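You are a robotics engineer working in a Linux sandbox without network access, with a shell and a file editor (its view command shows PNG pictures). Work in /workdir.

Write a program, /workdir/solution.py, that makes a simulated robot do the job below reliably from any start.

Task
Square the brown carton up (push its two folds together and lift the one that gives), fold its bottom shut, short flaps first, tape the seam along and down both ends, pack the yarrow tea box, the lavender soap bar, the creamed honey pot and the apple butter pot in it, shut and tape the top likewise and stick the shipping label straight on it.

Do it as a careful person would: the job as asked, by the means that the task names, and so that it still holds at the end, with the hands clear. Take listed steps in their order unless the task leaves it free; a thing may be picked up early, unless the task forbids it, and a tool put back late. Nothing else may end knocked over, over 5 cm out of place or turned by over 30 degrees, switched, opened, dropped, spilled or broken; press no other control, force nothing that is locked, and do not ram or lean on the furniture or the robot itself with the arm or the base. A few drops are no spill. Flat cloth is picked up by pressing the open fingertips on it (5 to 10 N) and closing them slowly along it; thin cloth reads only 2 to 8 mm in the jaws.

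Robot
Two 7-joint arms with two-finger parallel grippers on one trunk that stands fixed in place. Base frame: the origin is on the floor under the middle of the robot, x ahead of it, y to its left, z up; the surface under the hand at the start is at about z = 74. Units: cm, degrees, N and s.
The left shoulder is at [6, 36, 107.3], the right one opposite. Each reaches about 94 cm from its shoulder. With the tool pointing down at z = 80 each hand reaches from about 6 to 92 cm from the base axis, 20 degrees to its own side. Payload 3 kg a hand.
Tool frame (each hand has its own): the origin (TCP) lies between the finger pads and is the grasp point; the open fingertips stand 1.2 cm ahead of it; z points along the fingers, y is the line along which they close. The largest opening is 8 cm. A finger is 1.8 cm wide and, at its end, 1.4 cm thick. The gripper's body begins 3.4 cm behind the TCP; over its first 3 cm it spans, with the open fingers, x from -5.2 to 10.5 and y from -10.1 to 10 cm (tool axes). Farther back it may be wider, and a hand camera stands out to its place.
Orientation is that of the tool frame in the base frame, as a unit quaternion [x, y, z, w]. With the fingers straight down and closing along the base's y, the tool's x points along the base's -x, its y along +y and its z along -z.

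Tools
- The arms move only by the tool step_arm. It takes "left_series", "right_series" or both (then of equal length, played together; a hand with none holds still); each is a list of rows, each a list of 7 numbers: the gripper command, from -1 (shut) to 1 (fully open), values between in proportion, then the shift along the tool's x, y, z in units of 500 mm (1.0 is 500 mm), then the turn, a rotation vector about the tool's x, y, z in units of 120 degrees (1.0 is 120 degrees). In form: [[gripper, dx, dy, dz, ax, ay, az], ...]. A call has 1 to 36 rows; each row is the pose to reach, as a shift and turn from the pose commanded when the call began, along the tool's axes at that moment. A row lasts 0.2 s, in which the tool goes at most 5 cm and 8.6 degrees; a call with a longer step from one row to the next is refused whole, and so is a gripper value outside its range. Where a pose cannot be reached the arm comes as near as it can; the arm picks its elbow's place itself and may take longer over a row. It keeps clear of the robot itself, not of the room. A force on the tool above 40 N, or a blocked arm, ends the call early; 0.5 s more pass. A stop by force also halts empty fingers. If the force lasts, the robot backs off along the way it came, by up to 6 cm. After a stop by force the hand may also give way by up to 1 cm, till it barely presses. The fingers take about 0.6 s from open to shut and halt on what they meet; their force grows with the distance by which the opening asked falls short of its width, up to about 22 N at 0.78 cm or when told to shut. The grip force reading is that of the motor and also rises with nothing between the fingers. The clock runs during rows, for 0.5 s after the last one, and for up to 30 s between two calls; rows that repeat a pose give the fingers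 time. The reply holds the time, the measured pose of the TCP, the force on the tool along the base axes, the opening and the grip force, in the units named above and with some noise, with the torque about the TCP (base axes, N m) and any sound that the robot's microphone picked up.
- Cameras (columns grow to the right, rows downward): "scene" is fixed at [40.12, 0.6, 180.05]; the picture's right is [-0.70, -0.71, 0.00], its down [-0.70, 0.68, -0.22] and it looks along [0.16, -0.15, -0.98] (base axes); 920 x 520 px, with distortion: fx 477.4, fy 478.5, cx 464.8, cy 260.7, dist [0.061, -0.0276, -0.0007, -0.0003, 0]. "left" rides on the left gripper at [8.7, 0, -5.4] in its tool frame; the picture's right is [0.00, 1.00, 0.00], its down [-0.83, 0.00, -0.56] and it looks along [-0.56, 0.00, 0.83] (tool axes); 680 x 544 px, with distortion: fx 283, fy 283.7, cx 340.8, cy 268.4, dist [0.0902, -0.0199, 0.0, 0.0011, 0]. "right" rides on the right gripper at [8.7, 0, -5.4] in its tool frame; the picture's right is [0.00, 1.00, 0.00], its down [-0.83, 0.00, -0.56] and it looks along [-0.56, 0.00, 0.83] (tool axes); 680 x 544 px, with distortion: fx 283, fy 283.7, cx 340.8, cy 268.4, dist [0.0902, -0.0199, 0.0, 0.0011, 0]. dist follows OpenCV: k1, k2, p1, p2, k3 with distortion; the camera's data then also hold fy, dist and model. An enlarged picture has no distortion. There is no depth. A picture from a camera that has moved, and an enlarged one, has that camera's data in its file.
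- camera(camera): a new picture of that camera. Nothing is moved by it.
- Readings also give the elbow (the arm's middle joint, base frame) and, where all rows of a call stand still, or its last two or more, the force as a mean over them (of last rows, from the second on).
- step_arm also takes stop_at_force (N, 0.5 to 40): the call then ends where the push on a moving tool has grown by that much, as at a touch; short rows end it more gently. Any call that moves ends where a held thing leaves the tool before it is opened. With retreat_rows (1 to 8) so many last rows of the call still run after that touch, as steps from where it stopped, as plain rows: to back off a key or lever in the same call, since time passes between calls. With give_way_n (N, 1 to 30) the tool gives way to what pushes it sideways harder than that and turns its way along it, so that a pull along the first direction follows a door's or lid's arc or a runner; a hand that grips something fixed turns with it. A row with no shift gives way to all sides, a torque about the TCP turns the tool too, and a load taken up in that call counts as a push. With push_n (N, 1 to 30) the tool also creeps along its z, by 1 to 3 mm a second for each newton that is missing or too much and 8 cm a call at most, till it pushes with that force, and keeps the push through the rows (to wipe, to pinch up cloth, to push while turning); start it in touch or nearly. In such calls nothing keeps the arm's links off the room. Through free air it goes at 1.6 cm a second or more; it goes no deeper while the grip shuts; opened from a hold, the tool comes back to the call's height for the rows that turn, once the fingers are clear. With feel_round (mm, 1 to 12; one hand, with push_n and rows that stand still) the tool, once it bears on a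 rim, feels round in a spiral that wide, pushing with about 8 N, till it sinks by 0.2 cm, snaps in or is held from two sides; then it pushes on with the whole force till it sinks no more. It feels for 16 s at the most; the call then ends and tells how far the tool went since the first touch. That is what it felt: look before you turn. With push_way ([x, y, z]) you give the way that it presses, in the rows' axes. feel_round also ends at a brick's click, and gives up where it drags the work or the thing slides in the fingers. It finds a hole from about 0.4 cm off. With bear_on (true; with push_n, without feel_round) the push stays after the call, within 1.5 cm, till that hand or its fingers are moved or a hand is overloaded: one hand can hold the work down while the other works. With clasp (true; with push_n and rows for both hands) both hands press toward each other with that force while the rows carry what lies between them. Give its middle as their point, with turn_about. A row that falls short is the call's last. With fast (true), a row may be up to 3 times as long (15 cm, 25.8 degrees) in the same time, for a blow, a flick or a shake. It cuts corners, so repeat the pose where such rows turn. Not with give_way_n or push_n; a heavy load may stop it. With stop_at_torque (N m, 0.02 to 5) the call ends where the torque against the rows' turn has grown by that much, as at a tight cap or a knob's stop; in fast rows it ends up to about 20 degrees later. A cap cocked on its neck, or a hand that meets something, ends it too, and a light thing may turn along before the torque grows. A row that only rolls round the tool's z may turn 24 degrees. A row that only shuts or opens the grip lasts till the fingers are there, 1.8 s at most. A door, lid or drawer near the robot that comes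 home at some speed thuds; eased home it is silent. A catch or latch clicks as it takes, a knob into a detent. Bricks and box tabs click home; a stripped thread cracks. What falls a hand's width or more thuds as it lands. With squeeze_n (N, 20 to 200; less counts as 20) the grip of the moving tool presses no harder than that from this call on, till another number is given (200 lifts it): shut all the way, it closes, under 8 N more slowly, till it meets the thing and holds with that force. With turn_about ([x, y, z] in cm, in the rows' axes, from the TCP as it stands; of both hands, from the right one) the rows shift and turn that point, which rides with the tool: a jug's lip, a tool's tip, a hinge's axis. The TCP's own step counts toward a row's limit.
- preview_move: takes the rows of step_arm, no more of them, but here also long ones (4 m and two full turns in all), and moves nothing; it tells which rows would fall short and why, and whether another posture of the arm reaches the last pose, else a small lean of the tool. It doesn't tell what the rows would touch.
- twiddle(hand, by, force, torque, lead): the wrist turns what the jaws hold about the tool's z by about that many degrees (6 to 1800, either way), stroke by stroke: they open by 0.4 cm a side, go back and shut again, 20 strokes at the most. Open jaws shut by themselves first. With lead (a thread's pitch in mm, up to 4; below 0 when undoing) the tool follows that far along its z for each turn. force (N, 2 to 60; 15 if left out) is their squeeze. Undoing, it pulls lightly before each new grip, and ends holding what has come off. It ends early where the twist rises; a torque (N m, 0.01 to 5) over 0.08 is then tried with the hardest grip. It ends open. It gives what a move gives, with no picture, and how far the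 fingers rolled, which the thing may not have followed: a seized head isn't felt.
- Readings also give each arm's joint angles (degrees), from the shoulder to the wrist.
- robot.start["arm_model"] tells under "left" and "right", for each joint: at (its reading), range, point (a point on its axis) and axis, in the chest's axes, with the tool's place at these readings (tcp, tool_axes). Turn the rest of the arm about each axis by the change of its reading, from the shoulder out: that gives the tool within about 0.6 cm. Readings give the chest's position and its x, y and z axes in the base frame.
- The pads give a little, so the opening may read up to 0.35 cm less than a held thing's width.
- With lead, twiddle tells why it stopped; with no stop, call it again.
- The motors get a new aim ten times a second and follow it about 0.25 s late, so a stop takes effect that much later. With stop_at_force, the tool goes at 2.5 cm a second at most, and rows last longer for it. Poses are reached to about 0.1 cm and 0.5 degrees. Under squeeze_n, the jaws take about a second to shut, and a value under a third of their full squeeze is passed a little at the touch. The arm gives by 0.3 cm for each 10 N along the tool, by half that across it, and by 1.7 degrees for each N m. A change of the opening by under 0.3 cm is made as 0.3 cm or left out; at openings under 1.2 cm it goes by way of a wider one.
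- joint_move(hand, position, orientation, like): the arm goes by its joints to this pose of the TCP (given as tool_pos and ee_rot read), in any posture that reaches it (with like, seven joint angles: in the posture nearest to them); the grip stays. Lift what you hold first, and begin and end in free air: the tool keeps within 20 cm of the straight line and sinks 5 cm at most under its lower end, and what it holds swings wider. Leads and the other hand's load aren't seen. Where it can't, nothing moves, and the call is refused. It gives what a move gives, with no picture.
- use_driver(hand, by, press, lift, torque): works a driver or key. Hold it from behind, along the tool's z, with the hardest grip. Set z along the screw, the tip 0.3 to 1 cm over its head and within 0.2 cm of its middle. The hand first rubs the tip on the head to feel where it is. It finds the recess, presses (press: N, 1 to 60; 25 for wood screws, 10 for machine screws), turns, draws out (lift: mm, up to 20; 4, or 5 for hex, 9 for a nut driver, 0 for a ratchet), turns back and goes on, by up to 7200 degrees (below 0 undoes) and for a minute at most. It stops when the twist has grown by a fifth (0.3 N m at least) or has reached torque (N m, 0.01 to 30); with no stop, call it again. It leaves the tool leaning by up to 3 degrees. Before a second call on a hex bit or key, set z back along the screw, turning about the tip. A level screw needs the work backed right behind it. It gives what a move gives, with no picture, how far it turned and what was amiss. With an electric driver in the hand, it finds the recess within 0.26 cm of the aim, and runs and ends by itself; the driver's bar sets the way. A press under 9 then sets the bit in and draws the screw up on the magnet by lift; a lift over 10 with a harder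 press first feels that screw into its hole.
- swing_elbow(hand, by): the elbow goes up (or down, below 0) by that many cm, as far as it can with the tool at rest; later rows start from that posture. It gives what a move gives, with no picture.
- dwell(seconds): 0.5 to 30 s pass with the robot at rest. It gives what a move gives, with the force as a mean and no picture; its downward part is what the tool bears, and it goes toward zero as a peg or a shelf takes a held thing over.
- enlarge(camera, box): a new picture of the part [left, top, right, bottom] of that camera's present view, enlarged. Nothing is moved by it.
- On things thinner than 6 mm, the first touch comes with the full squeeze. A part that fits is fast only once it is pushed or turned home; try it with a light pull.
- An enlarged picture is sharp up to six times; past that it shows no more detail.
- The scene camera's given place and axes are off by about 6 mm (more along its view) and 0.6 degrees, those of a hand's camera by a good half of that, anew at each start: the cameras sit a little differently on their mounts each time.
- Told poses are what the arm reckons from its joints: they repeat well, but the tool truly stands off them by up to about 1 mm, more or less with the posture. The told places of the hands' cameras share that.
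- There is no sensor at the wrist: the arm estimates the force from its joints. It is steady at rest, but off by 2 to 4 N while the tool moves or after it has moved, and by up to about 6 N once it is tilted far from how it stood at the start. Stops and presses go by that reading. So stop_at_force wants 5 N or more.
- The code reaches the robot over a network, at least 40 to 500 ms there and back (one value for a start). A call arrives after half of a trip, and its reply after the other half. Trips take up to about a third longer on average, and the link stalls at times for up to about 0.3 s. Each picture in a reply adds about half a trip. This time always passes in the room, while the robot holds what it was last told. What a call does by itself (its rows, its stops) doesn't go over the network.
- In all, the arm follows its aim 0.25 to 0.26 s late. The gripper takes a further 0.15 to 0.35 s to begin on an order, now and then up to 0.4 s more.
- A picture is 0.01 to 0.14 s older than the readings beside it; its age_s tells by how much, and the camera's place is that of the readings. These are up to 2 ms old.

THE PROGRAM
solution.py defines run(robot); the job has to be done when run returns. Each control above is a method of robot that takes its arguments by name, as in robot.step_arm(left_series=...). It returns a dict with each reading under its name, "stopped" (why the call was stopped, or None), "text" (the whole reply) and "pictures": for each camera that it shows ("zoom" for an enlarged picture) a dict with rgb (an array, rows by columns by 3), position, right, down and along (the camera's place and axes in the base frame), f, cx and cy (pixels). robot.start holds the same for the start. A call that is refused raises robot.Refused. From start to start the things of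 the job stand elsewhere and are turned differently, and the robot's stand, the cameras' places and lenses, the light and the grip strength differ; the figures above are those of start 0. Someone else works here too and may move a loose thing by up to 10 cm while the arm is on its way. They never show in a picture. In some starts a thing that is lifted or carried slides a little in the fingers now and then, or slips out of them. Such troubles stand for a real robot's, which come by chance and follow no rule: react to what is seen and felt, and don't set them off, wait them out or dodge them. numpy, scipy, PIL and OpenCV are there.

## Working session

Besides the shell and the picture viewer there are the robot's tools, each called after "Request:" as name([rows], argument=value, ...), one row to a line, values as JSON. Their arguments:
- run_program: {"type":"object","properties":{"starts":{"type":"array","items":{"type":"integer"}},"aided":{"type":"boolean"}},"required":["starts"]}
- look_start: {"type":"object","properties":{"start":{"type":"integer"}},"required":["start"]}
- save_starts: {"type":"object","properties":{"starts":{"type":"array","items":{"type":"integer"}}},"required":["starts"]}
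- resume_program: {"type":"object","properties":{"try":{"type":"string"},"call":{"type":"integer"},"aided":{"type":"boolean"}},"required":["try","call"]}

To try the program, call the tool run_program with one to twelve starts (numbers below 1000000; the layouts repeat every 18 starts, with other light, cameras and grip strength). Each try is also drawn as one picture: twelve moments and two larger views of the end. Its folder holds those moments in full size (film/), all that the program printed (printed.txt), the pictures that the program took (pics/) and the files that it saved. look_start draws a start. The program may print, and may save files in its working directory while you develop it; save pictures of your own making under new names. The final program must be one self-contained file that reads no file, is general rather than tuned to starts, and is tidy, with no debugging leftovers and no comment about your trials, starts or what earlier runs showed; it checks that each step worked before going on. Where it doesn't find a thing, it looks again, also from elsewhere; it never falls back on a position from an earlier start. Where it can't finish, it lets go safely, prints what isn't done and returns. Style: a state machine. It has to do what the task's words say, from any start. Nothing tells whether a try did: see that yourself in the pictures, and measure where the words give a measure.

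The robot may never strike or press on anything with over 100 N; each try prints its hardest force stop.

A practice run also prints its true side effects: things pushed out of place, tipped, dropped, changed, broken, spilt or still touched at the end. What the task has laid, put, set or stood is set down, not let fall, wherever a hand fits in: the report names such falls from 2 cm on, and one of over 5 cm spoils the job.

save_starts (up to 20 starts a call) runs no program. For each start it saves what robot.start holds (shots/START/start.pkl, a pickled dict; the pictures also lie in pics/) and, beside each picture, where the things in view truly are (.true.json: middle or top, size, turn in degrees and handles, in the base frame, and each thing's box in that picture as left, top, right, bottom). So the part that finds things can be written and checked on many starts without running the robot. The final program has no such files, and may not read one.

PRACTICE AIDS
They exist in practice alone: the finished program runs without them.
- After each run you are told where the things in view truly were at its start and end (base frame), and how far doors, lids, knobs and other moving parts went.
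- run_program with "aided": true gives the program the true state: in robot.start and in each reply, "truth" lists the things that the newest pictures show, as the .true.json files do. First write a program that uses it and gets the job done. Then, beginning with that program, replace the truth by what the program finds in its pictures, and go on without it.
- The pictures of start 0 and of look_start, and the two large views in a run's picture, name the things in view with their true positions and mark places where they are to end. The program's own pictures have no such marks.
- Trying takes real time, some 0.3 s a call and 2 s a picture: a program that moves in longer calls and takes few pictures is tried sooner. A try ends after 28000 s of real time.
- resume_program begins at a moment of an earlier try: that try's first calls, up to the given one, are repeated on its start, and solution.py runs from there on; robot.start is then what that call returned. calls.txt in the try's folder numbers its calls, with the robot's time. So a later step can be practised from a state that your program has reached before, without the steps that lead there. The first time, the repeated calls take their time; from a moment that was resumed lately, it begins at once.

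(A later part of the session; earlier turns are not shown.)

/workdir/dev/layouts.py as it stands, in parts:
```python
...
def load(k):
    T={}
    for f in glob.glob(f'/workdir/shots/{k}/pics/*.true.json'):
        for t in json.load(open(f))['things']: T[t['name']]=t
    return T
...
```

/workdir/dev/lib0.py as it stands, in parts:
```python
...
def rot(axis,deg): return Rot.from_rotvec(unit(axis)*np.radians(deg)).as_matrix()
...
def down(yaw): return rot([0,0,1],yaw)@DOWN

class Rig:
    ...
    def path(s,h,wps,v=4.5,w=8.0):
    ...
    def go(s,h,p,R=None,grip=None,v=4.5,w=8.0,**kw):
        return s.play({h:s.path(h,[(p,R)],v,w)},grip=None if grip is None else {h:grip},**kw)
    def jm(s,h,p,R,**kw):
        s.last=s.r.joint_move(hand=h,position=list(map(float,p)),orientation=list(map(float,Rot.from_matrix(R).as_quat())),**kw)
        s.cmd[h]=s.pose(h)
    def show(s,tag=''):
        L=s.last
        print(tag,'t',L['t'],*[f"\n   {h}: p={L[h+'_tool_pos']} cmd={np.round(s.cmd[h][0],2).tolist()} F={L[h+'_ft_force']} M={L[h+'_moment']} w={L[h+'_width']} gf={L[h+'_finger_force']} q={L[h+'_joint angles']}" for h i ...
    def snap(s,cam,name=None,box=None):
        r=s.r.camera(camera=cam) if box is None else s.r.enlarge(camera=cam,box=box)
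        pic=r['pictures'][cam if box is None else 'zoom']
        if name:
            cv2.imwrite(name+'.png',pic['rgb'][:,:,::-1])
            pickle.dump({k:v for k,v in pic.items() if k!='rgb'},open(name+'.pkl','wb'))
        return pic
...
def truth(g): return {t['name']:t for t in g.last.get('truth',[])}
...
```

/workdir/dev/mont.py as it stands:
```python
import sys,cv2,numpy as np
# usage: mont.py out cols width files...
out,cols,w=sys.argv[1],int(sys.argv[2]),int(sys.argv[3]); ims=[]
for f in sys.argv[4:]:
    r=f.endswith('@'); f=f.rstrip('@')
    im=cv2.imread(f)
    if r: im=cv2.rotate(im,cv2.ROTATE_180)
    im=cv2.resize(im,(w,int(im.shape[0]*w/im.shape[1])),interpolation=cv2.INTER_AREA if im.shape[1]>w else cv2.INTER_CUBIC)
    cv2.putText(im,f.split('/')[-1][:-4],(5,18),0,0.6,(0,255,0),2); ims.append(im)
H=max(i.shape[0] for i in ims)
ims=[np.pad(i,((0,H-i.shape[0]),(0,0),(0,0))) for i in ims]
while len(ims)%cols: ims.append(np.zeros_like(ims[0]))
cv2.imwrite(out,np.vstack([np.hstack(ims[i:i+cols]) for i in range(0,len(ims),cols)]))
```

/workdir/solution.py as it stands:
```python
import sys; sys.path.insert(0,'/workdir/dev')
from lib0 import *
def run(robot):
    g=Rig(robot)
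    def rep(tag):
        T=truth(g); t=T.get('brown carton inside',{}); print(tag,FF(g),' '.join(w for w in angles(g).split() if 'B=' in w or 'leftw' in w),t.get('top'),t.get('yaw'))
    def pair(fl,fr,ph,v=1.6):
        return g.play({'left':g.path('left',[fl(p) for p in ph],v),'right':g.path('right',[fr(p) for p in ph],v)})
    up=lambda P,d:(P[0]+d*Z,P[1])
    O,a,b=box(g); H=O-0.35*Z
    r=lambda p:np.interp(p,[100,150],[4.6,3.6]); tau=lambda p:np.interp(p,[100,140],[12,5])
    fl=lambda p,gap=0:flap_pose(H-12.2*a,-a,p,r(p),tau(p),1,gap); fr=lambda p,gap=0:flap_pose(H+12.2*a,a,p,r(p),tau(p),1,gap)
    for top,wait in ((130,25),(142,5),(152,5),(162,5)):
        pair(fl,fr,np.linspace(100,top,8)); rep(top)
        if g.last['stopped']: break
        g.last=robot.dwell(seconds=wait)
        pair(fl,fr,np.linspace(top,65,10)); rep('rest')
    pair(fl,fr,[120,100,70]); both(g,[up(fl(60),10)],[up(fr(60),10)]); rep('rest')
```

```bash
cd /workdir; cp runs/022_start11/solution.py solution.py; tail -3 runs/023_start11/calls.txt; cat runs/023_start11/printed.txt | tail; cat dev/kin.py
```

```text
86 205.6 s step_arm
87 207.5 s step_arm
88 208.8 s step_arm
130 FL [4.5, -1.4, 5.8] FR [-2.9, 2.3, 4.7] backB=-54 frontB=-54 leftB=130 leftwall=90 rightB=128 [57.4, -18.9, 92.1] 146.0
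rest FL [-0.1, 2.2, 1.7] FR [-0.8, 1.3, 0.5] backB=-54 frontB=-54 leftB=79 leftwall=90 rightB=78 [57.4, -18.9, 92.1] 146.0
142 FL [3.2, -1.6, 5.0] FR [-3.9, 3.4, 2.9] backB=-54 frontB=-54 leftB=145 leftwall=90 rightB=139 [57.3, -18.8, 92.1] 146.0
rest FL [-0.9, 1.8, -0.2] FR [0.7, 0.7, -0.8] backB=-54 frontB=-54 leftB=88 leftwall=90 rightB=84 [57.3, -18.8, 92.1] 146.0
152 FL [2.9, -1.6, 4.6] FR [-5.5, 2.2, 2.2] backB=-54 frontB=-54 leftB=154 leftwall=90 rightB=149 [57.3, -18.8, 92.1] 146.0
rest FL [0.1, 0.6, -0.3] FR [0.0, 0.5, 0.3] backB=-54 frontB=-54 leftB=94 leftwall=90 rightB=90 [57.4, -18.9, 92.1] 146.0
162 FL [2.1, -2.3, 4.2] FR [-3.4, 2.0, 3.2] backB=-54 frontB=-54 leftB=163 leftwall=90 rightB=159 [57.3, -18.9, 92.1] 146.0
rest FL [0.4, 0.6, 1.6] FR [-0.8, -0.3, -0.3] backB=-54 frontB=-54 leftB=99 leftwall=90 rightB=97 [57.3, -18.9, 92.1] 146.0
rest FL [-1.2, 1.2, 0.6] FR [1.2, 1.0, -1.4] backB=-54 frontB=-54 leftB=99 leftwall=90 rightB=97 [57.4, -18.9, 92.1] 146.0
import numpy as np, pickle
from scipy.spatial.transform import Rotation as Rot
def axrot(a,t):
    K=np.array([[0,-a[2],a[1]],[a[2],0,-a[0]],[-a[1],a[0],0]])
    return np.eye(3)+np.sin(t)*K+(1-np.cos(t))*K@K
class Arm:
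    def __init__(s,m,chest=(0,0,107.3)):
        s.q0=np.radians(m['at']); s.lim=np.radians(m['range']); s.P=np.array(m['point'])+chest; s.A=np.array(m['axis']); s.A/=np.linalg.norm(s.A,axis=1)[:,None]
        s.tcp=np.array(m['tcp'])+chest; s.R0=np.array(m['tool_axes']).T
    def fk(s,q,full=False):
        R=np.eye(3); t=np.zeros(3); P=[];A=[]
        for i in range(7):
            P.append(R@s.P[i]+t); A.append(R@s.A[i])
            Ri=axrot(s.A[i],q[i]-s.q0[i]); t=t+R@(s.P[i]-Ri@s.P[i]); R=R@Ri
        p=R@s.tcp+t; Rt=R@s.R0
        return (p,Rt,np.array(P),np.array(A)) if full else (p,Rt)
    def ik(s,p,R,q,iters=60,qn=None,margin=3):
        q=np.array(q,float); lo=s.lim[:,0]+np.radians(margin); hi=s.lim[:,1]-np.radians(margin)
        for k in range(iters):
            pp,RR,P,A=s.fk(q,True)
            e=np.r_[(p-pp)/30,Rot.from_matrix(R@RR.T).as_rotvec()]
            if np.linalg.norm(e)<2e-4 and (qn is None or k>8): break
            J=np.vstack([np.cross(A,pp-P).T/30,A.T])
            w=np.ones(7)
            for _ in range(3):
                Jw=J*w; Ji=Jw.T@np.linalg.inv(Jw@Jw.T+1e-3*np.eye(6))
                dq=Ji@e
                if qn is not None and k<iters-10: dq+=(np.diag(w)-Ji@Jw)@(0.1*(qn-q))
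                bad=((q+dq<lo)&(dq<0)|(q+dq>hi)&(dq>0))&(w>0)
                if not bad.any(): break
                w[bad]=0
            m=np.abs(dq).max()
            if m>0.3: dq*=0.3/m
            q=np.clip(q+dq,lo,hi)
        pp,RR=s.fk(q)
        return q,np.linalg.norm(p-pp),np.degrees(np.linalg.norm(Rot.from_matrix(R@RR.T).as_rotvec()))
def arms():
    s=pickle.load(open('/workdir/shots/0/start.pkl','rb'))
    return {h:Arm(s['arm_model'][h]) for h in('left','right')}
if __name__=='__main__':
    A=arms(); np.set_printoptions(precision=2,suppress=True)
    print(A['right'].fk(np.radians([4.4, 13.6, 8.7, 108.7, -10.3, 38.2, 19.3])))
    print(A['left'].fk(np.radians([21.3, -2.0, 7.4, 128.4, 0.3, 53.5, 28.5])))
    for h in A: print(h,*A[h].fk(np.zeros(7),True),sep='\n')
```

Request:
resume_program(try="runs/023_start11", call=88, aided=true)

```text
start 11: the program ran to its end; ended at 241 s after 18 calls; force stops 0; side effects: none; picture: runs/024_start11/film.png
truly, at the start (base frame, cm): brown carton middle [58.7, -9.7, 74.2], turned -85.0 degrees; yarrow tea box middle [61.8, 33.3, 75.8], turned 178.0 degrees; brown carton inside top [54.3, -10.1, 82.8], turned -85.0 degrees; lavender soap bar middle [71.1, 12.4, 75.3], turned 124.0 degrees; creamed honey pot middle [52.0, 14.6, 76.0], turned 72.0 degrees; apple butter pot middle [50.4, 30.9, 76.0], turned 98.0 degrees; shipping label middle [85.3, 16.8, 81.5], turned -74.0 degrees; brown carton back wall middle [60.1, -26.7, 75.2], turned to 178.0 degrees (shut 90.0, open 0.0); brown carton left wall middle [58.4, -6.2, 74.9], turned to 2.0 degrees (shut 90.0, open 0.0); brown carton back top flap middle [69.4, -25.9, 75.2], turned to 0.0 degrees (shut 90.0, open 0.0); brown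 carton front top flap middle [68.1, -9.0, 74.2], turned to 0.0 degrees (shut 90.0, open 0.0); brown carton back bottom flap middle [50.7, -27.4, 75.2], turned to 0.0 degrees (shut 90.0, open 0.0); brown carton left top flap middle [67.4, -5.5, 74.9], turned to 0.0 degrees (shut 90.0, open 0.0); brown carton right wall middle [60.4, -30.2, 74.5], turned to 2.0 degrees (shut 90.0, open 0.0); brown carton front bottom flap middle [49.4, -10.5, 74.2], turned to 0.0 degrees (shut 90.0, open 0.0); brown carton left bottom flap middle [49.5, -7.0, 74.9], turned to 0.0 degrees (shut 90.0, open 0.0)
truly, at the end (base frame, cm): brown carton middle [57.3, -10.2, 87.6], turned -180.0 degrees; yarrow tea box middle [61.8, 33.3, 75.8], turned 178.0 degrees; lavender soap bar middle [71.1, 12.4, 75.3], turned 124.0 degrees; creamed honey pot middle [52.0, 14.6, 76.0], turned 72.0 degrees; apple butter pot middle [50.4, 30.9, 76.0], turned 98.0 degrees; shipping label middle [85.3, 16.8, 81.5], turned -74.0 degrees; brown carton back bottom flap middle [56.6, -24.5, 95.8], turned to 44.3 degrees (shut 90.0, open 0.0); brown carton front bottom flap middle [57.3, -13.2, 95.8], turned to 45.0 degrees (shut 90.0, open 0.0); brown carton left bottom flap middle [64.8, -18.7, 91.6], turned to 99.1 degrees (shut 90.0, open 0.0); brown carton right bottom flap middle [49.0, -19.0, 91.8], turned to 96.5 degrees (shut 90.0, open 0.0); brown carton back wall middle [56.6, -27.5, 87.6], turned to 92.3 degrees (shut 90.0, open 0.0); brown carton left wall middle [69.1, -18.9, 87.6], turned to 87.7 degrees (shut 90.0, open 0.0); brown carton right wall middle [44.7, -18.8, 87.6], turned to 87.7 degrees (shut 90.0, open 0.0); brown carton back top flap middle [56.6, -27.5, 78.3], turned to 0.7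 degrees (shut 90.0, open 0.0); brown carton front top flap middle [57.3, -10.2, 78.3], turned to 1.0 degrees (shut 90.0, open 0.0); brown carton right top flap middle [44.7, -18.8, 78.7], turned to -0.0 degrees (shut 90.0, open 0.0)
truly, parts that move: brown carton back wall turns from 90 (shut) to 0 (open) degrees: 178 at the start, 89.6 to 178 on the way, 92.3 at the end; brown carton left wall turns from 90 (shut) to 0 (open) degrees: 2 at the start, 2 to 90.4 on the way, 87.7 at the end; brown carton back top flap turns from 90 (shut) to 0 (open) degrees: 0 at the start, 0 to 0.9 on the way, 0.7 at the end; brown carton front top flap turns from 90 (shut) to 0 (open) degrees: 0 at the start, 0 to 1.2 on the way, 1 at the end; brown carton back bottom flap turns from 90 (shut) to 0 (open) degrees: 0 at the start, -54.3 to 88.6 on the way, 44.3 at the end; brown carton left top flap turns from 90 (shut) to 0 (open) degrees: 0 at the start, 0 to 0 on the way, -0 at the end; brown carton right wall turns from 90 (shut) to 0 (open) degrees: 2 at the start, 2 to 90.4 on the way, 87.7 at the end; brown carton front bottom flap turns from 90 (shut) to 0 (open) degrees: 0 at the start, -54.2 to 89.1 on the way, 45 at the end
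qL [28, 36, 4, 67, 8, 77, -95] qR [0, -26, 0, 148, 11, 53, -62]
in FL [-0.5, 0.4, 1.7] FR [1.5, 1.2, 1.9] backB=-54 frontB=-54 leftB=99 leftwall=90 rightB=97 [57.4, -18.9, 92.1] 146.0
-10 FL [1.9, 2.7, 1.2] FR [-0.8, -2.1, -2.2] backB=-11 frontB=-11 leftB=99 leftwall=90 rightB=96 [57.4, -18.9, 92.1] 146.0
turned FL [0.1, 2.1, 0.6] FR [-0.4, -1.9, -1.8] backB=-10 frontB=-10 leftB=99 leftwall=88 rightB=96 [57.3, -18.9, 92.1] -180.0
0 FL [-1.3, 4.3, 2.2] FR [-0.6, -0.9, -0.6] backB=-0 frontB=-0 leftB=99 leftwall=88 rightB=96 [57.3, -18.9, 92.1] -180.0
10 FL [-0.4, 3.9, 2.4] FR [-1.0, -1.3, 0.3] backB=10 frontB=10 leftB=99 leftwall=88 rightB=96 [57.3, -18.9, 92.1] -180.0
20 FL [-0.7, 2.9, 3.1] FR [0.7, -1.1, 1.0] backB=20 frontB=20 leftB=99 leftwall=88 rightB=96 [57.3, -18.9, 92.1] -180.0
30 FL [0.0, 3.2, 4.0] FR [1.3, -0.9, 1.7] backB=30 frontB=30 leftB=99 leftwall=88 rightB=96 [57.3, -18.9, 92.1] -180.0
45 FL [-1.7, 3.8, 4.2] FR [0.7, -3.0, 2.9] backB=45 frontB=45 leftB=99 leftwall=88 rightB=96 [57.3, -18.9, 92.1] 180.0
60 FL [-0.2, 3.3, 5.4] FR [0.2, -1.5, 4.6] backB=60 frontB=60 leftB=99 leftwall=88 rightB=96 [57.3, -18.8, 92.1] -180.0
75 FL [-0.3, 2.8, 7.4] FR [0.4, -1.0, 4.9] backB=74 frontB=74 leftB=99 leftwall=88 rightB=96 [57.3, -18.8, 92.1] -180.0
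90 FL [-0.1, 4.6, 6.8] FR [1.1, -2.5, 4.6] backB=88 frontB=89 leftB=99 leftwall=88 rightB=96 [57.3, -18.8, 92.1] -180.0
held FL [0.8, 3.6, 6.4] FR [0.8, -2.5, 4.6] backB=89 frontB=89 leftB=99 leftwall=88 rightB=96 [57.3, -18.8, 92.1] -180.0
back FL [-0.9, -0.1, 1.7] FR [-0.5, 0.4, -1.3] backB=44 frontB=45 leftB=99 leftwall=88 rightB=96 [57.3, -18.8, 92.1] -180.0
rest FL [0.0, -0.2, 0.0] FR [-1.3, 0.9, 0.6] backB=44 frontB=45 leftB=99 leftwall=88 rightB=96 [57.3, -18.8, 92.1] -180.0
```

```bash
cd /workdir
ls runs/008_start0 runs/002_start5 runs/003_start8 runs/004_start8 runs/005_start8 runs/006_start10 runs/007_start10 pics | head -150; cat dev/layouts.py; tail -2 runs/024_start11/calls.txt
```

```text
pics:

runs/002_start5:
pics

runs/003_start8:
calls.txt
film
film.png
gun.pkl
gun.png
leaf.pkl
leaf.png
leaf_z.pkl
leaf_z.png
pics
printed.txt
scene1.pkl
scene1.png
solution.py

runs/004_start8:
calls.txt
cart_r.pkl
cart_r.png
cart_r_z.pkl
cart_r_z.png
feed.pkl
feed.png
feed_l.pkl
feed_l.png
feed_l_z.pkl
feed_l_z.png
feed_z.pkl
feed_z.png
film
film.png
gun_fl.pkl
gun_fl.png
gun_fl_z.pkl
gun_fl_z.png
gun_l.pkl
gun_l.png
gun_l_z.pkl
gun_l_z.png
gun_r.pkl
gun_r.png
gun_r_z.pkl
gun_r_z.png
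gun_top.pkl
gun_top.png
gun_top2.pkl
gun_top2.png
gun_top2_z.pkl
gun_top2_z.png
gun_top_z.pkl
gun_top_z.png
leaf1.pkl
leaf1.png
leaf2.pkl
leaf2.png
leaf3.pkl
leaf3.png
pics
printed.txt
solution.py

runs/005_start8:
above.pkl
above.png
calls.txt
film
film.png
held.pkl
held.png
lifted.pkl
lifted.png
pics
printed.txt
r1.pkl
r1.png
sc1.pkl
sc1.png
sc2.pkl
sc2.png
solution.py
v1.pkl
v1.png
v1_z.pkl
v1_z.png
v2.pkl
v2.png
v2_z.pkl
v2_z.png
v3.pkl
v3.png
v3_z.pkl
v3_z.png
v4.pkl
v4.png
v4_z.pkl
v4_z.png

runs/006_start10:
calls.txt
film
film.png
h0.pkl
h0.png
pics
printed.txt
solution.py

runs/007_start10:
calls.txt
film
film.png
h0.pkl
h0.png
h0_z.pkl
h0_z.png
h1.pkl
h1.png
h1_z.pkl
h1_z.png
h2.pkl
h2.png
h2_z.pkl
h2_z.png
h3.pkl
h3.png
h3_z.pkl
h3_z.png
pics
printed.txt
s0.pkl
s0.png
s0_z.pkl
s0_z.png
s1.pkl
s1.png
s1_z.pkl
s1_z.png
s2.pkl
s2.png
s2_z.pkl
s2_z.png
solution.py
whole.pkl
whole.png
import json,glob,numpy as np,cv2,pickle
def load(k):
    T={}
    for f in glob.glob(f'/workdir/shots/{k}/pics/*.true.json'):
        for t in json.load(open(f))['things']: T[t['name']]=t
    return T
if __name__=='__main__':
    tiles=[]
    for k in range(18):
        T=load(k); S=2.9; im=np.full((270,400,3),255,np.uint8)
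        def px(x,y): return (int((45-y)*S),int((120-x)*S))
        def rect(c,s,yaw,col):
            a=np.radians(yaw); e=np.array([np.cos(a),np.sin(a)]); f=np.array([-e[1],e[0]])
            P=[np.array(c[:2])+e*i*s[0]/2+f*j*s[1]/2 for i,j in((1,1),(1,-1),(-1,-1),(-1,1))]
            cv2.polylines(im,[np.array([px(*p) for p in P])],True,col,1,cv2.LINE_AA)
        for x in range(30,121,10): cv2.line(im,px(x,45),px(x,-95),(225,225,225) if x!=60 else (170,170,170))
        for y in range(-90,41,10): cv2.line(im,px(30,y),px(120,y),(225,225,225) if y else (170,170,170))
        row=[k]
        for n,t in T.items():
            if n=='brown carton':
                a=np.radians(t['yaw']); c=np.array(t['centre'][:2])+8.5*np.array([np.cos(a),np.sin(a)]); rect(c,(41,27.4),t['yaw'],(0,80,160)); row+=['carton',t['centre'][:2],t['yaw']]
            elif 'carton' in n: continue
            elif 'size' in t and 'centre' in t:
                rect(t['centre'],t['size'],t['yaw'],(0,0,255) if 'gun' in n else (0,130,0) if 'pot' in n or 'box' in n or 'bar' in n else (150,0,0))
                if 'gun' in n: cv2.line(im,px(t['centre'][0]-24,45),px(t['centre'][0]-24,-95),(0,0,255)); row+=['gun',t['centre'][:2]]
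        cv2.putText(im,str(k),(5,15),0,.5,(0,0,0)); tiles.append(im); print(*row, [n for n in T if 'carton' not in n and not any(w in n for w in('pot','box','bar','label','gun'))])
    cv2.imwrite('/tmp/m.png',np.vstack([np.hstack(tiles[i:i+4]+[np.zeros_like(im)]*(4-len(tiles[i:i+4]))) for i in range(0,18,4)]))
105 241.0 s step_arm
106 241.2 s camera
```

```bash
cd /workdir; python dev/mont.py /tmp/m.png 3 560 runs/004_start8/gun_top_z.png runs/004_start8/gun_top2_z.png runs/004_start8/gun_l_z.png runs/005_start8/v1_z.png runs/005_start8/v2_z.png runs/003_start8/leaf_z.png; cat runs/005_start8/solution.py; cat runs/005_start8/printed.txt | cut -c1-400
```

```text
import sys; sys.path.insert(0,'/workdir/dev')
from lib0 import *
def view(g,h,eye,tg,up,name,zoom=None):
    p,R=campose(np.array(eye,float),tg,up=up)
    g.go(h,p,R); print(name,np.round(p,1),g.last[h+'_tool_pos']); g.cmd[h]=g.pose(h)
    g.snap(h,name)
    if zoom: g.snap(h,name+'_z',box=[340-zoom,268-int(zoom*.8),340+zoom,268+int(zoom*.8)])
def run(robot):
    g=Rig(robot)
    H=np.array([51.5,-72.9,76.9]); R=down(10)
    g.go('right',H+[0,0,15],R); g.snap('right','above')
    g.go('right',H+[0,0,0.3],R,v=2); g.show('at')
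    g.go('right',H+[0,0,0.3],R,grip=-1); g.show('shut'); g.snap('right','held')
    g.go('right',H+[0,0,25],R,v=2); g.show('lifted'); g.snap('right','lifted'); print(g.last['text'])
    print([t for t in g.last['truth'] if 'gun' in t['name']])
    g.go('right',[50,-30,102],down(90)); g.show('mid')
    print([t for t in g.last['truth'] if 'gun' in t['name']])
    g.snap('scene','sc1')
    g.snap('right','r1')
    # roller is ~23 cm along +y from the hand
    view(g,'left',[46,14,102],[47,-7,102],(0,0,1),'v1',120)
    view(g,'left',[47,2,118],[47,-7,102],(0,-1,0),'v2',120)
    view(g,'left',[62,6,104],[47,-7,102],(0,0,1),'v3',120)
    view(g,'left',[34,6,104],[47,-7,102],(0,0,1),'v4',120)
    g.snap('scene','sc2')
at t 5.5 
   left: p=[51.31, 11.08, 102.28] cmd=[51.32, 11.08, 102.27] F=[0.6, 1.2, -1.9] M=[-0.02, 0.26, 0.03] w=8.0 gf=0.0 q=[21.3, -2.0, 7.4, 128.4, 0.3, 53.5, 28.6] 
   right: p=[51.5, -72.92, 77.22] cmd=[51.5, -72.9, 77.2] F=[-0.7, 1.2, 1.4] M=[-0.18, -0.1, -0.03] w=8.0 gf=0.0 q=[-23.0, 36.7, -15.1, 117.0, 19.3, 28.7, -62.3]
shut t 7.7 
   left: p=[51.32, 11.07, 102.27] cmd=[51.32, 11.08, 102.27] F=[0.3, 0.6, -2.2] M=[-0.01, 0.16, 0.02] w=8.0 gf=0.0 q=[21.3, -2.0, 7.4, 128.4, 0.3, 53.5, 28.6] 
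   right: p=[51.49, -72.91, 77.21] cmd=[51.5, -72.9, 77.2] F=[-0.4, 0.8, 1.0] M=[-0.19, -0.04, -0.1] w=2.2 gf=21.3 q=[-23.0, 36.6, -15.1, 117.1, 19.3, 28.6, -62.2]
lifted t 11.3 
   left: p=[51.33, 11.06, 102.27] cmd=[51.32, 11.08, 102.27] F=[0.5, 0.3, -2.1] M=[0.07, 0.22, -0.01] w=8.0 gf=0.0 q=[21.3, -2.0, 7.4, 128.4, 0.3, 53.6, 28.6] 
   right: p=[51.47, -72.93, 101.89] cmd=[51.5, -72.9, 101.9] F=[-0.6, 0.8, -4.8] M=[-0.25, 0.35, -0.2] w=2.2 gf=20.9 q=[-17.2, 10.3, -22.7, 114.2, 4.2, 56.7, -51.9]
t: 11.3
left_tool_pos: [51.33, 11.06, 102.27]
left_ee_rot: [0.0, 1.0, 0.0, 0.0]
left_ft_force: [0.5, 0.3, -2.1]
left_moment: [0.07, 0.22, -0.01]
left_width: 8.0
left_finger_force: 0.0
left_joint angles: [21.3, -2.0, 7.4, 128.4, 0.3, 53.6, 28.6]
left_elbow: [12.21, 32.4, 139.19]
right_tool_pos: [51.47, -72.93, 101.89]
right_ee_rot: [-0.087, 0.996, -0.002, -0.005]
right_ft_force: [-0.6, 0.8, -4.8]
right_moment: [-0.25, 0.35, -0.2]
right_width: 2.2
right_finger_force: 20.9
right_joint angles: [-17.2, 10.3, -22.7, 114.2, 4.2, 56.7, -51.9]
right_elbow: [17.6, -42.91, 136.99]
right joints allow a turn about the tool's z of: [200.0, -160.0]
chest position: [0.01, -0.02, 107.3]
chest axes: [[1.0, 0.0, -0.0001], [0.0, 1.0, 0.0002], [0.0001, -0.0002, 1.0]]
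[{'name': 'red tape gun', 'centre': [57.1, -70.2, 94.7], 'size': [30.7, 12.5, 5.8], 'yaw': 10.0, 'tilt': 47, 'foot_top_z': [81.4, 108.0], 'handles': [[51.1, -73.0, 101.6]]}]
mid t 14.6 
   left: p=[51.32, 11.11, 102.26] cmd=[51.32, 11.08, 102.27] F=[0.0, 0.9, -0.2] M=[-0.11, -0.07, -0.05] w=8.0 gf=0.1 q=[21.3, -2.0, 7.4, 128.5, 0.3, 53.5, 28.5] 
   right: p=[49.99, -29.98, 102.06] cmd=[50.0, -30.0, 102.0] F=[-0.1, -0.8, -3.9] M=[-0.4, -0.21, -0.11] w=2.2 gf=20.6 q=[8.7, -14.3, -0.7, 142.5, -0.9, 51.5, -81.6]
[{'name': 'red tape gun', 'centre': [48.3, -24.0, 94.9], 'size': [30.7, 12.5, 5.8], 'yaw': 90.0, 'tilt': 47, 'foot_top_z': [81.6, 108.2], 'handles': [[50.0, -30.3, 101.8]]}]
v1 [ 46.4   4.7 106.2] [46.45, 4.6, 106.21]
v2 [ 47.   -6.2 111.9] [47.08, -6.16, 111.8]
v3 [ 54.7  -0.4 107.2] [54.63, -0.37, 107.27]
v4 [ 40.9  -0.9 107.1] [40.87, -0.98, 107.09]
```

View /tmp/m.png

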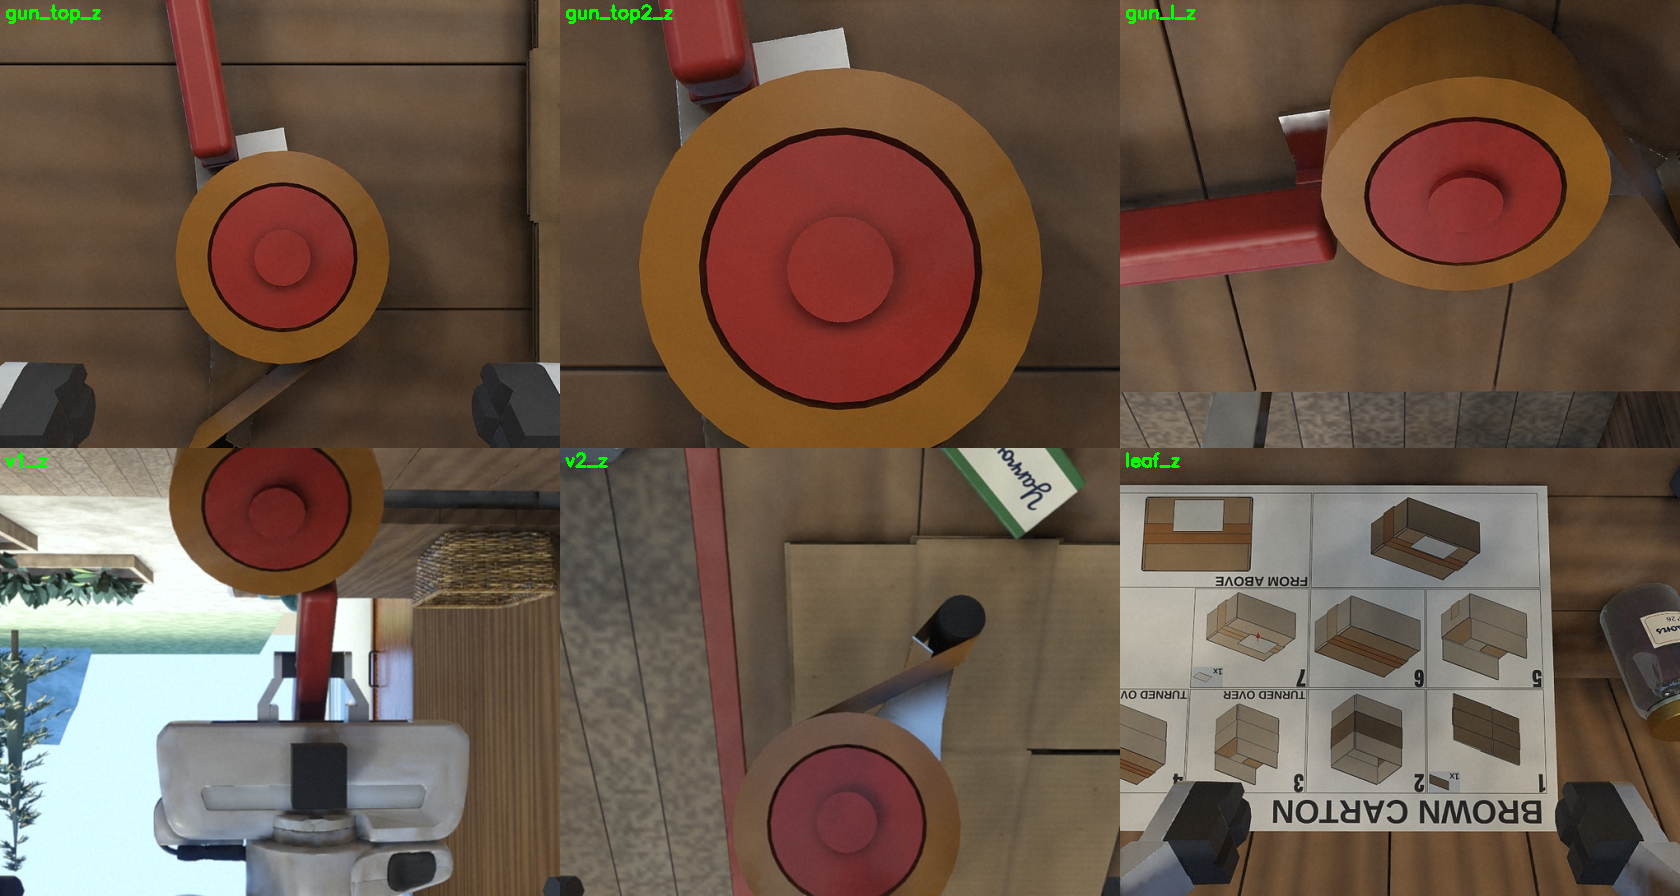

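```bash
cd /workdir; python dev/mont.py /tmp/m.png 3 560 runs/007_start10/h0_z.png runs/007_start10/h1_z.png runs/007_start10/h2_z.png runs/007_start10/h3_z.png runs/007_start10/s0_z.png runs/007_start10/whole.png; cat runs/007_start10/solution.py; python - <<E
import sys; sys.path.insert(0,'dev')
from layouts import load
for k in (10,11):
    T=load(k); print(T['red tape gun'])
E
```

```text
import sys; sys.path.insert(0,'/workdir/dev')
from lib0 import *
def proj(pic,P):
    d=np.asarray(P,float)-pic['position']; return np.array([pic['cx']+pic['f']*(d@pic['right'])/(d@pic['along']),pic['cy']+pic['f']*(d@pic['down'])/(d@pic['along'])])
def zoomat(g,h,P,half,name):
    pic=g.snap(h,name); u,v=proj(pic,P); u=np.clip(u,half,680-half); v=np.clip(v,half*.8,544-half*.8)
    g.snap(h,name+'_z',box=[int(u-half),int(v-half*.8),int(u+half),int(v+half*.8)])
def run(robot):
    g=Rig(robot)
    g.go('right',[55,-50,100],DOWN); g.snap('right')
    G=[t for t in g.last['truth'] if 'gun' in t['name']][0]; print(G)
    c=np.array(G['centre']); a=rot([0,0,1],G['yaw'])
    head=c+a@[13,-2,0]
    for i,(off,z) in enumerate([((0,0),98),((-4,0),92),((0,8),92),((0,-8),92)]):
        R=down(G['yaw'])@rot([0,1,0],15)
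        eye=head+a@[off[0],off[1],0]; eye[2]=z+2
        g.go('right',eye-R@[8.7,0,-5.4],R); print(g.last['right_tool_pos'],g.cmd['right'][0]); g.cmd['right']=g.pose('right')
        zoomat(g,'right',head,70,f'h{i}')
    R=down(G['yaw'])@rot([0,1,0],15)
    eye=c+[0,0,40]
    g.go('right',eye-R@[8.7,0,-5.4],R); g.cmd['right']=g.pose('right'); zoomat(g,'right',c,150,'whole')
    for i,yaw in enumerate((-90,-130,60)):
        d=a@rot([0,0,1],yaw)@[1,0,0]
        p,R=campose(head-d*15+[0,0,10],head)
        g.go('right',[p[0],p[1],100],R)
        g.go('right',p,R); print(g.last['right_tool_pos'],g.cmd['right'][0]); g.cmd['right']=g.pose('right')
        zoomat(g,'right',head,80,f's{i}')
        g.go('right',[p[0],p[1],100],R)
    g.go('right',[95,-60,110],DOWN); print(g.last['text']); print(g.last['stopped'])
    print(robot.preview_move(right_series=[[1,-0.5,0,0,0,0,0]])['text'])Traceback (most recent call last):
  File "<stdin>", line 4, in <module>
KeyError: 'red tape gun'
```

View /tmp/m.png

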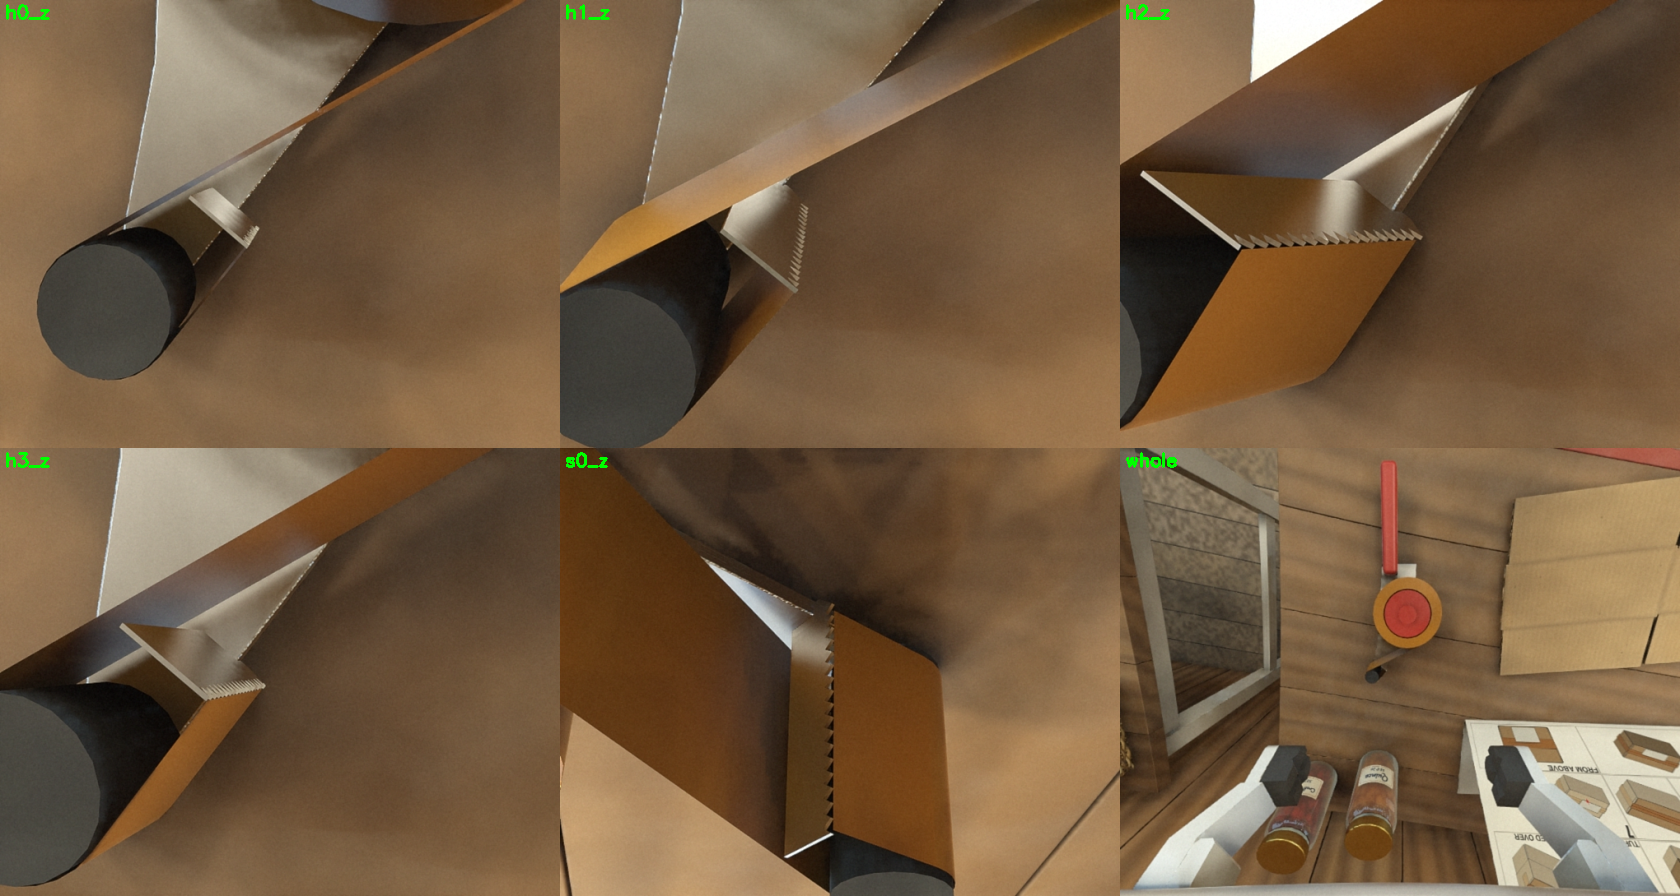

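```bash
cd /workdir; cat > solution.py <<'E'
import sys; sys.path.insert(0,'/workdir/dev')
from lib0 import *
def run(robot):
    g=Rig(robot)
    g.jm('right',[58,-58,105],down(10),like=[-17,10,-22,114,4,56,-52]); g.snap('right')
    G=truth(g) or {}
    g.last=robot.camera(camera='right'); G=truth(g)['red tape gun']; print(G)
    c=np.array(G['centre']); A=rot(Z,G['yaw']); R=down(G['yaw'])
    H=c+A@[-3.7,-1.7,0]
    g.go('right',H+[0,0,8],R,grip=0.1); g.go('right',H,R,v=2); g.snap('right','a0')
    g.go('right',H,R,grip=-1); g.show('shut')
    for dz in (1,2,4,8,14):
        g.go('right',H+dz*Z,R,v=1); print(dz,truth(g)['red tape gun'],g.last['right_ft_force'],g.last['right_moment'])
    g.last=robot.dwell(seconds=5); print(truth(g)['red tape gun'],g.last['right_ft_force'],g.last['right_moment'])
    g.snap('right','a1')
E
```

```text
(no output)
```

Request:
resume_program(try="runs/024_start11", call=106, aided=true)

```text
start 11: the program ran to its end; ended at 262 s after 14 calls; force stops 0; side effects: order gun is still touched; picture: runs/025_start11/film.png
truly, at the start (base frame, cm): brown carton middle [58.7, -9.7, 74.2], turned -85.0 degrees; yarrow tea box middle [61.8, 33.3, 75.8], turned 178.0 degrees; brown carton inside top [54.3, -10.1, 82.8], turned -85.0 degrees; lavender soap bar middle [71.1, 12.4, 75.3], turned 124.0 degrees; creamed honey pot middle [52.0, 14.6, 76.0], turned 72.0 degrees; apple butter pot middle [50.4, 30.9, 76.0], turned 98.0 degrees; shipping label middle [85.3, 16.8, 81.5], turned -74.0 degrees; brown carton back wall middle [60.1, -26.7, 75.2], turned to 178.0 degrees (shut 90.0, open 0.0); brown carton left wall middle [58.4, -6.2, 74.9], turned to 2.0 degrees (shut 90.0, open 0.0); brown carton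 back top flap middle [69.4, -25.9, 75.2], turned to 0.0 degrees (shut 90.0, open 0.0); brown carton front top flap middle [68.1, -9.0, 74.2], turned to 0.0 degrees (shut 90.0, open 0.0); brown carton back bottom flap middle [50.7, -27.4, 75.2], turned to 0.0 degrees (shut 90.0, open 0.0); brown carton left top flap middle [67.4, -5.5, 74.9], turned to 0.0 degrees (shut 90.0, open 0.0); brown carton right wall middle [60.4, -30.2, 74.5], turned to 2.0 degrees (shut 90.0, open 0.0); brown carton front bottom flap middle [49.4, -10.5, 74.2], turned to 0.0 degrees (shut 90.0, open 0.0); brown carton left bottom flap middle [49.5, -7.0, 74.9], turned to 0.0 degrees (shut 90.0, open 0.0)
truly, at the end (base frame, cm): brown carton middle [57.3, -10.2, 87.6], turned -180.0 degrees; creamed honey pot middle [52.0, 14.6, 76.0], turned 72.0 degrees; shipping label middle [85.3, 16.8, 81.5], turned -74.0 degrees; red tape gun middle [65.3, -54.5, 90.9], turned 10.0 degrees; brown carton front bottom flap middle [57.3, -13.2, 95.8], turned to 45.0 degrees (shut 90.0, open 0.0); brown carton back bottom flap middle [56.6, -24.5, 95.8], turned to 44.3 degrees (shut 90.0, open 0.0); brown carton left bottom flap middle [64.8, -18.7, 91.6], turned to 99.1 degrees (shut 90.0, open 0.0); brown carton right bottom flap middle [49.0, -19.0, 91.8], turned to 96.5 degrees (shut 90.0, open 0.0); brown carton left wall middle [69.1, -18.9, 87.6], turned to 87.7 degrees (shut 90.0, open 0.0); brown carton right wall middle [44.7, -18.8, 87.6], turned to 87.7 degrees (shut 90.0, open 0.0); brown carton back wall middle [56.6, -27.5, 87.6], turned to 92.3 degrees (shut 90.0, open 0.0); brown carton front top flap middle [57.3, -10.2, 78.3], turned to 1.0 degrees (shut 90.0, open 0.0); brown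 carton back top flap middle [56.6, -27.5, 78.3], turned to 0.7 degrees (shut 90.0, open 0.0); brown carton left top flap middle [69.1, -18.9, 78.7], turned to -0.0 degrees (shut 90.0, open 0.0); brown carton right top flap middle [44.7, -18.8, 78.7], turned to -0.0 degrees (shut 90.0, open 0.0); jar of quince middle [103.0, -53.0, 82.2], turned -86.0 degrees
truly, parts that move: brown carton back wall turns from 90 (shut) to 0 (open) degrees: 178 at the start, 90.3 to 178 on the way, 92.3 at the end; brown carton left wall turns from 90 (shut) to 0 (open) degrees: 2 at the start, 2 to 89.7 on the way, 87.7 at the end; brown carton back top flap turns from 90 (shut) to 0 (open) degrees: 0 at the start, 0 to 0.9 on the way, 0.7 at the end; brown carton front top flap turns from 90 (shut) to 0 (open) degrees: 0 at the start, 0 to 1.2 on the way, 1 at the end; brown carton back bottom flap turns from 90 (shut) to 0 (open) degrees: 0 at the start, -54.1 to 88.6 on the way, 44.3 at the end; brown carton left top flap turns from 90 (shut) to 0 (open) degrees: 0 at the start, 0 to 0 on the way, -0 at the end; brown carton right wall turns from 90 (shut) to 0 (open) degrees: 2 at the start, 2 to 89.7 on the way, 87.7 at the end; brown carton front bottom flap turns from 90 (shut) to 0 (open) degrees: 0 at the start, -54 to 89.1 on the way, 45 at the end
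{'name': 'red tape gun', 'centre': [65.4, -54.6, 76.9], 'size': [30.7, 12.5, 5.8], 'yaw': 10.0, 'tilt': 0, 'foot_top_z': [74.0, 79.8], 'handles': [[56.5, -57.9, 76.9]]}
shut t 249.6 
   left: p=[57.37, -11.26, 110.24] cmd=[57.36, -11.23, 110.32] F=[-0.5, 0.0, 1.4] M=[-0.17, -0.08, -0.1] w=7.99 gf=0.1 q=[37.6, 20.5, 3.0, 89.0, 11.4, 61.6, -54.3] 
   right: p=[62.07, -56.91, 76.91] cmd=[62.05, -56.92, 76.9] F=[0.1, -0.2, 4.0] M=[-0.2, 0.29, 0.18] w=2.2 gf=37.2 q=[-9.6, 37.7, -10.3, 114.5, 13.0, 28.8, -39.1]
1 {'name': 'red tape gun', 'centre': [65.4, -54.5, 77.9], 'size': [30.7, 12.5, 5.8], 'yaw': 10.0, 'tilt': 0, 'foot_top_z': [74.9, 80.9], 'handles': [[56.5, -57.9, 77.9]]} [0.5, 0.1, -4.2] [-0.28, 0.21, -0.12]
2 {'name': 'red tape gun', 'centre': [65.4, -54.5, 78.9], 'size': [30.7, 12.5, 5.8], 'yaw': 10.0, 'tilt': 0, 'foot_top_z': [75.9, 81.8], 'handles': [[56.5, -57.8, 78.9]]} [0.8, 0.9, -3.6] [-0.26, 0.27, 0.11]
4 {'name': 'red tape gun', 'centre': [65.3, -54.5, 80.9], 'size': [30.7, 12.5, 5.8], 'yaw': 10.0, 'tilt': 0, 'foot_top_z': [77.9, 83.9], 'handles': [[56.4, -57.8, 80.9]]} [-0.6, 1.0, -4.5] [-0.36, 0.04, 0.06]
8 {'name': 'red tape gun', 'centre': [65.3, -54.5, 84.8], 'size': [30.7, 12.5, 5.8], 'yaw': 10.0, 'tilt': 0, 'foot_top_z': [81.8, 87.8], 'handles': [[56.4, -57.9, 84.9]]} [-0.2, -0.7, -3.7] [-0.11, 0.35, 0.09]
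14 {'name': 'red tape gun', 'centre': [65.3, -54.5, 90.9], 'size': [30.7, 12.5, 5.8], 'yaw': 10.0, 'tilt': 0, 'foot_top_z': [87.9, 93.9], 'handles': [[56.4, -57.8, 91.0]]} [0.8, -0.3, -4.1] [-0.18, 0.38, 0.02]
{'name': 'red tape gun', 'centre': [65.3, -54.5, 90.9], 'size': [30.7, 12.5, 5.8], 'yaw': 10.0, 'tilt': 0, 'foot_top_z': [87.9, 93.9], 'handles': [[56.4, -57.8, 90.9]]} [0.8, -0.2, -3.7] [-0.2, 0.37, 0.07]
```

```bash
cd /workdir
python dev/kin.py; python - <<'E'
import pickle
for k in range(18):
    s=pickle.load(open(f'/workdir/shots/{k}/start.pkl','rb'))
    print(k,s['chest position'],s['left_tool_pos'],s['right_tool_pos'], s['arm_model']['right']['point'][1])
print(s.keys())
E
python dev/layouts.py
```

```text
(array([ 72.1 , -21.95, 106.18]), array([[-0.94, -0.  ,  0.35],
       [-0.  ,  1.  ,  0.  ],
       [-0.35, -0.  , -0.94]]))
(array([ 51.4 ,  11.1 , 102.32]), array([[-1.,  0.,  0.],
       [ 0.,  1., -0.],
       [-0., -0., -1.]]))
left
[ -2.8   36.   198.01]
[[ 1.  0. -0.]
 [-0.  1.  0.]
 [ 0. -0.  1.]]
[[  6.    36.   107.3 ]
 [  6.    36.   107.3 ]
 [  6.    36.   138.9 ]
 [ 14.25  36.   138.9 ]
 [  6.01  36.   177.3 ]
 [  6.01  36.   177.3 ]
 [ -2.79  36.   188.01]]
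[[ 0.  0. -1.]
 [-0.  1.  0.]
 [ 0.  0. -1.]
 [ 0.  1. -0.]
 [-0. -0. -1.]
 [ 0.  1. -0.]
 [ 0. -0. -1.]]
right
[ -2.81 -35.99 198.  ]
[[ 1.  0. -0.]
 [-0.  1.  0.]
 [ 0. -0.  1.]]
[[  6.   -36.   107.3 ]
 [  6.   -36.   107.3 ]
 [  6.   -36.   138.9 ]
 [ 14.24 -36.   138.9 ]
 [  5.99 -35.99 177.3 ]
 [  5.99 -35.99 177.3 ]
 [ -2.81 -35.99 188.  ]]
[[ 0.  0.  1.]
 [ 0.  1.  0.]
 [-0.  0.  1.]
 [ 0.  1. -0.]
 [-0.  0.  1.]
 [ 0.  1. -0.]
 [-0.  0.  1.]]
0 [0.01, 0.01, 107.3] [59.88, 16.62, 104.78] [49.44, -26.93, 105.83] [6.0, -36.0, 0.0]
1 [-0.02, 0.0, 107.3] [66.47, 20.99, 105.57] [46.33, -23.15, 108.52] [6.0, -36.0, 0.0]
2 [0.01, 0.01, 107.3] [55.98, 13.73, 98.34] [45.33, -24.85, 107.83] [6.0, -36.0, 0.0]
3 [-0.0, 0.01, 107.3] [58.14, 23.21, 103.49] [46.01, -24.75, 104.52] [6.0, -36.0, 0.0]
4 [0.01, 0.0, 107.3] [52.39, 33.63, 104.14] [53.81, -22.47, 108.71] [6.0, -36.0, 0.0]
5 [-0.0, 0.01, 107.29] [59.11, 21.56, 98.55] [50.98, -21.46, 105.84] [6.0, -36.0, 0.0]
6 [0.0, 0.01, 107.29] [49.82, 13.58, 103.04] [55.59, -31.81, 102.45] [6.0, -36.0, 0.0]
7 [0.0, -0.0, 107.3] [57.08, 19.11, 98.12] [63.1, -25.12, 99.77] [6.0, -36.0, 0.0]
8 [0.0, -0.0, 107.3] [51.32, 11.08, 102.27] [41.81, -30.25, 107.67] [6.0, -36.0, 0.0]
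9 [0.01, -0.01, 107.3] [56.14, 18.82, 107.52] [47.07, -27.55, 108.4] [6.0, -36.0, 0.0]
10 [-0.01, 0.0, 107.31] [57.55, 25.32, 103.9] [62.72, -17.26, 108.76] [6.0, -36.0, 0.0]
11 [0.01, 0.01, 107.3] [48.41, 29.68, 106.44] [60.72, -17.44, 102.83] [6.0, -36.0, 0.0]
12 [-0.02, -0.0, 107.29] [58.32, 11.98, 98.48] [45.32, -25.46, 102.31] [6.0, -36.0, 0.0]
13 [-0.01, -0.0, 107.3] [56.85, 27.7, 106.37] [61.47, -20.59, 100.1] [6.0, -36.0, 0.0]
14 [-0.01, -0.01, 107.29] [56.75, 17.52, 101.33] [55.05, -31.32, 104.97] [6.0, -36.0, 0.0]
15 [-0.01, 0.01, 107.29] [63.69, 19.44, 104.5] [46.03, -26.69, 108.89] [6.0, -36.0, 0.0]
16 [0.01, 0.0, 107.3] [47.44, 21.37, 107.9] [61.15, -23.44, 98.23] [6.0, -36.0, 0.0]
17 [0.01, -0.0, 107.29] [57.93, 13.98, 105.66] [47.62, -21.18, 108.31] [6.0, -36.0, 0.0]
dict_keys(['stopped', 'text', 't', 'left_tool_pos', 'left_ee_rot', 'left_ft_force', 'left_moment', 'left_width', 'left_finger_force', 'left_joint angles', 'left_elbow', 'right_tool_pos', 'right_ee_rot', 'right_ft_force', 'right_moment', 'right_width', 'right_finger_force', 'right_joint angles', 'right_elbow', 'chest position', 'chest axes', 'pictures', 'arm_model'])
0 carton [56.9, -22.1] -96.0 []
1 carton [51.5, -18.8] -82.0 ['jar of damsons']
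2 carton [55.7, -20.6] -87.0 []
3 carton [56.2, -19.3] -70.0 []
4 carton [51.6, -9.9] -91.0 []
5 carton [71.5, -13.3] -92.0 []
6 carton [58.3, -18.2] -88.0 []
7 carton [61.9, -14.5] -79.0 []
8 carton [56.8, -24.2] -90.0 []
9 carton [64.8, -23.2] -110.0 []
10 carton [51.9, -9.3] -76.0 []
11 carton [58.7, -9.7] -85.0 []
12 carton [56.0, -21.5] -90.0 []
13 carton [59.0, -11.0] -104.0 []
14 carton [66.5, -24.7] -113.0 []
15 carton [64.6, -17.6] -88.0 []
16 carton [55.4, -15.6] -78.0 []
17 carton [55.4, -20.5] -72.0 []
```

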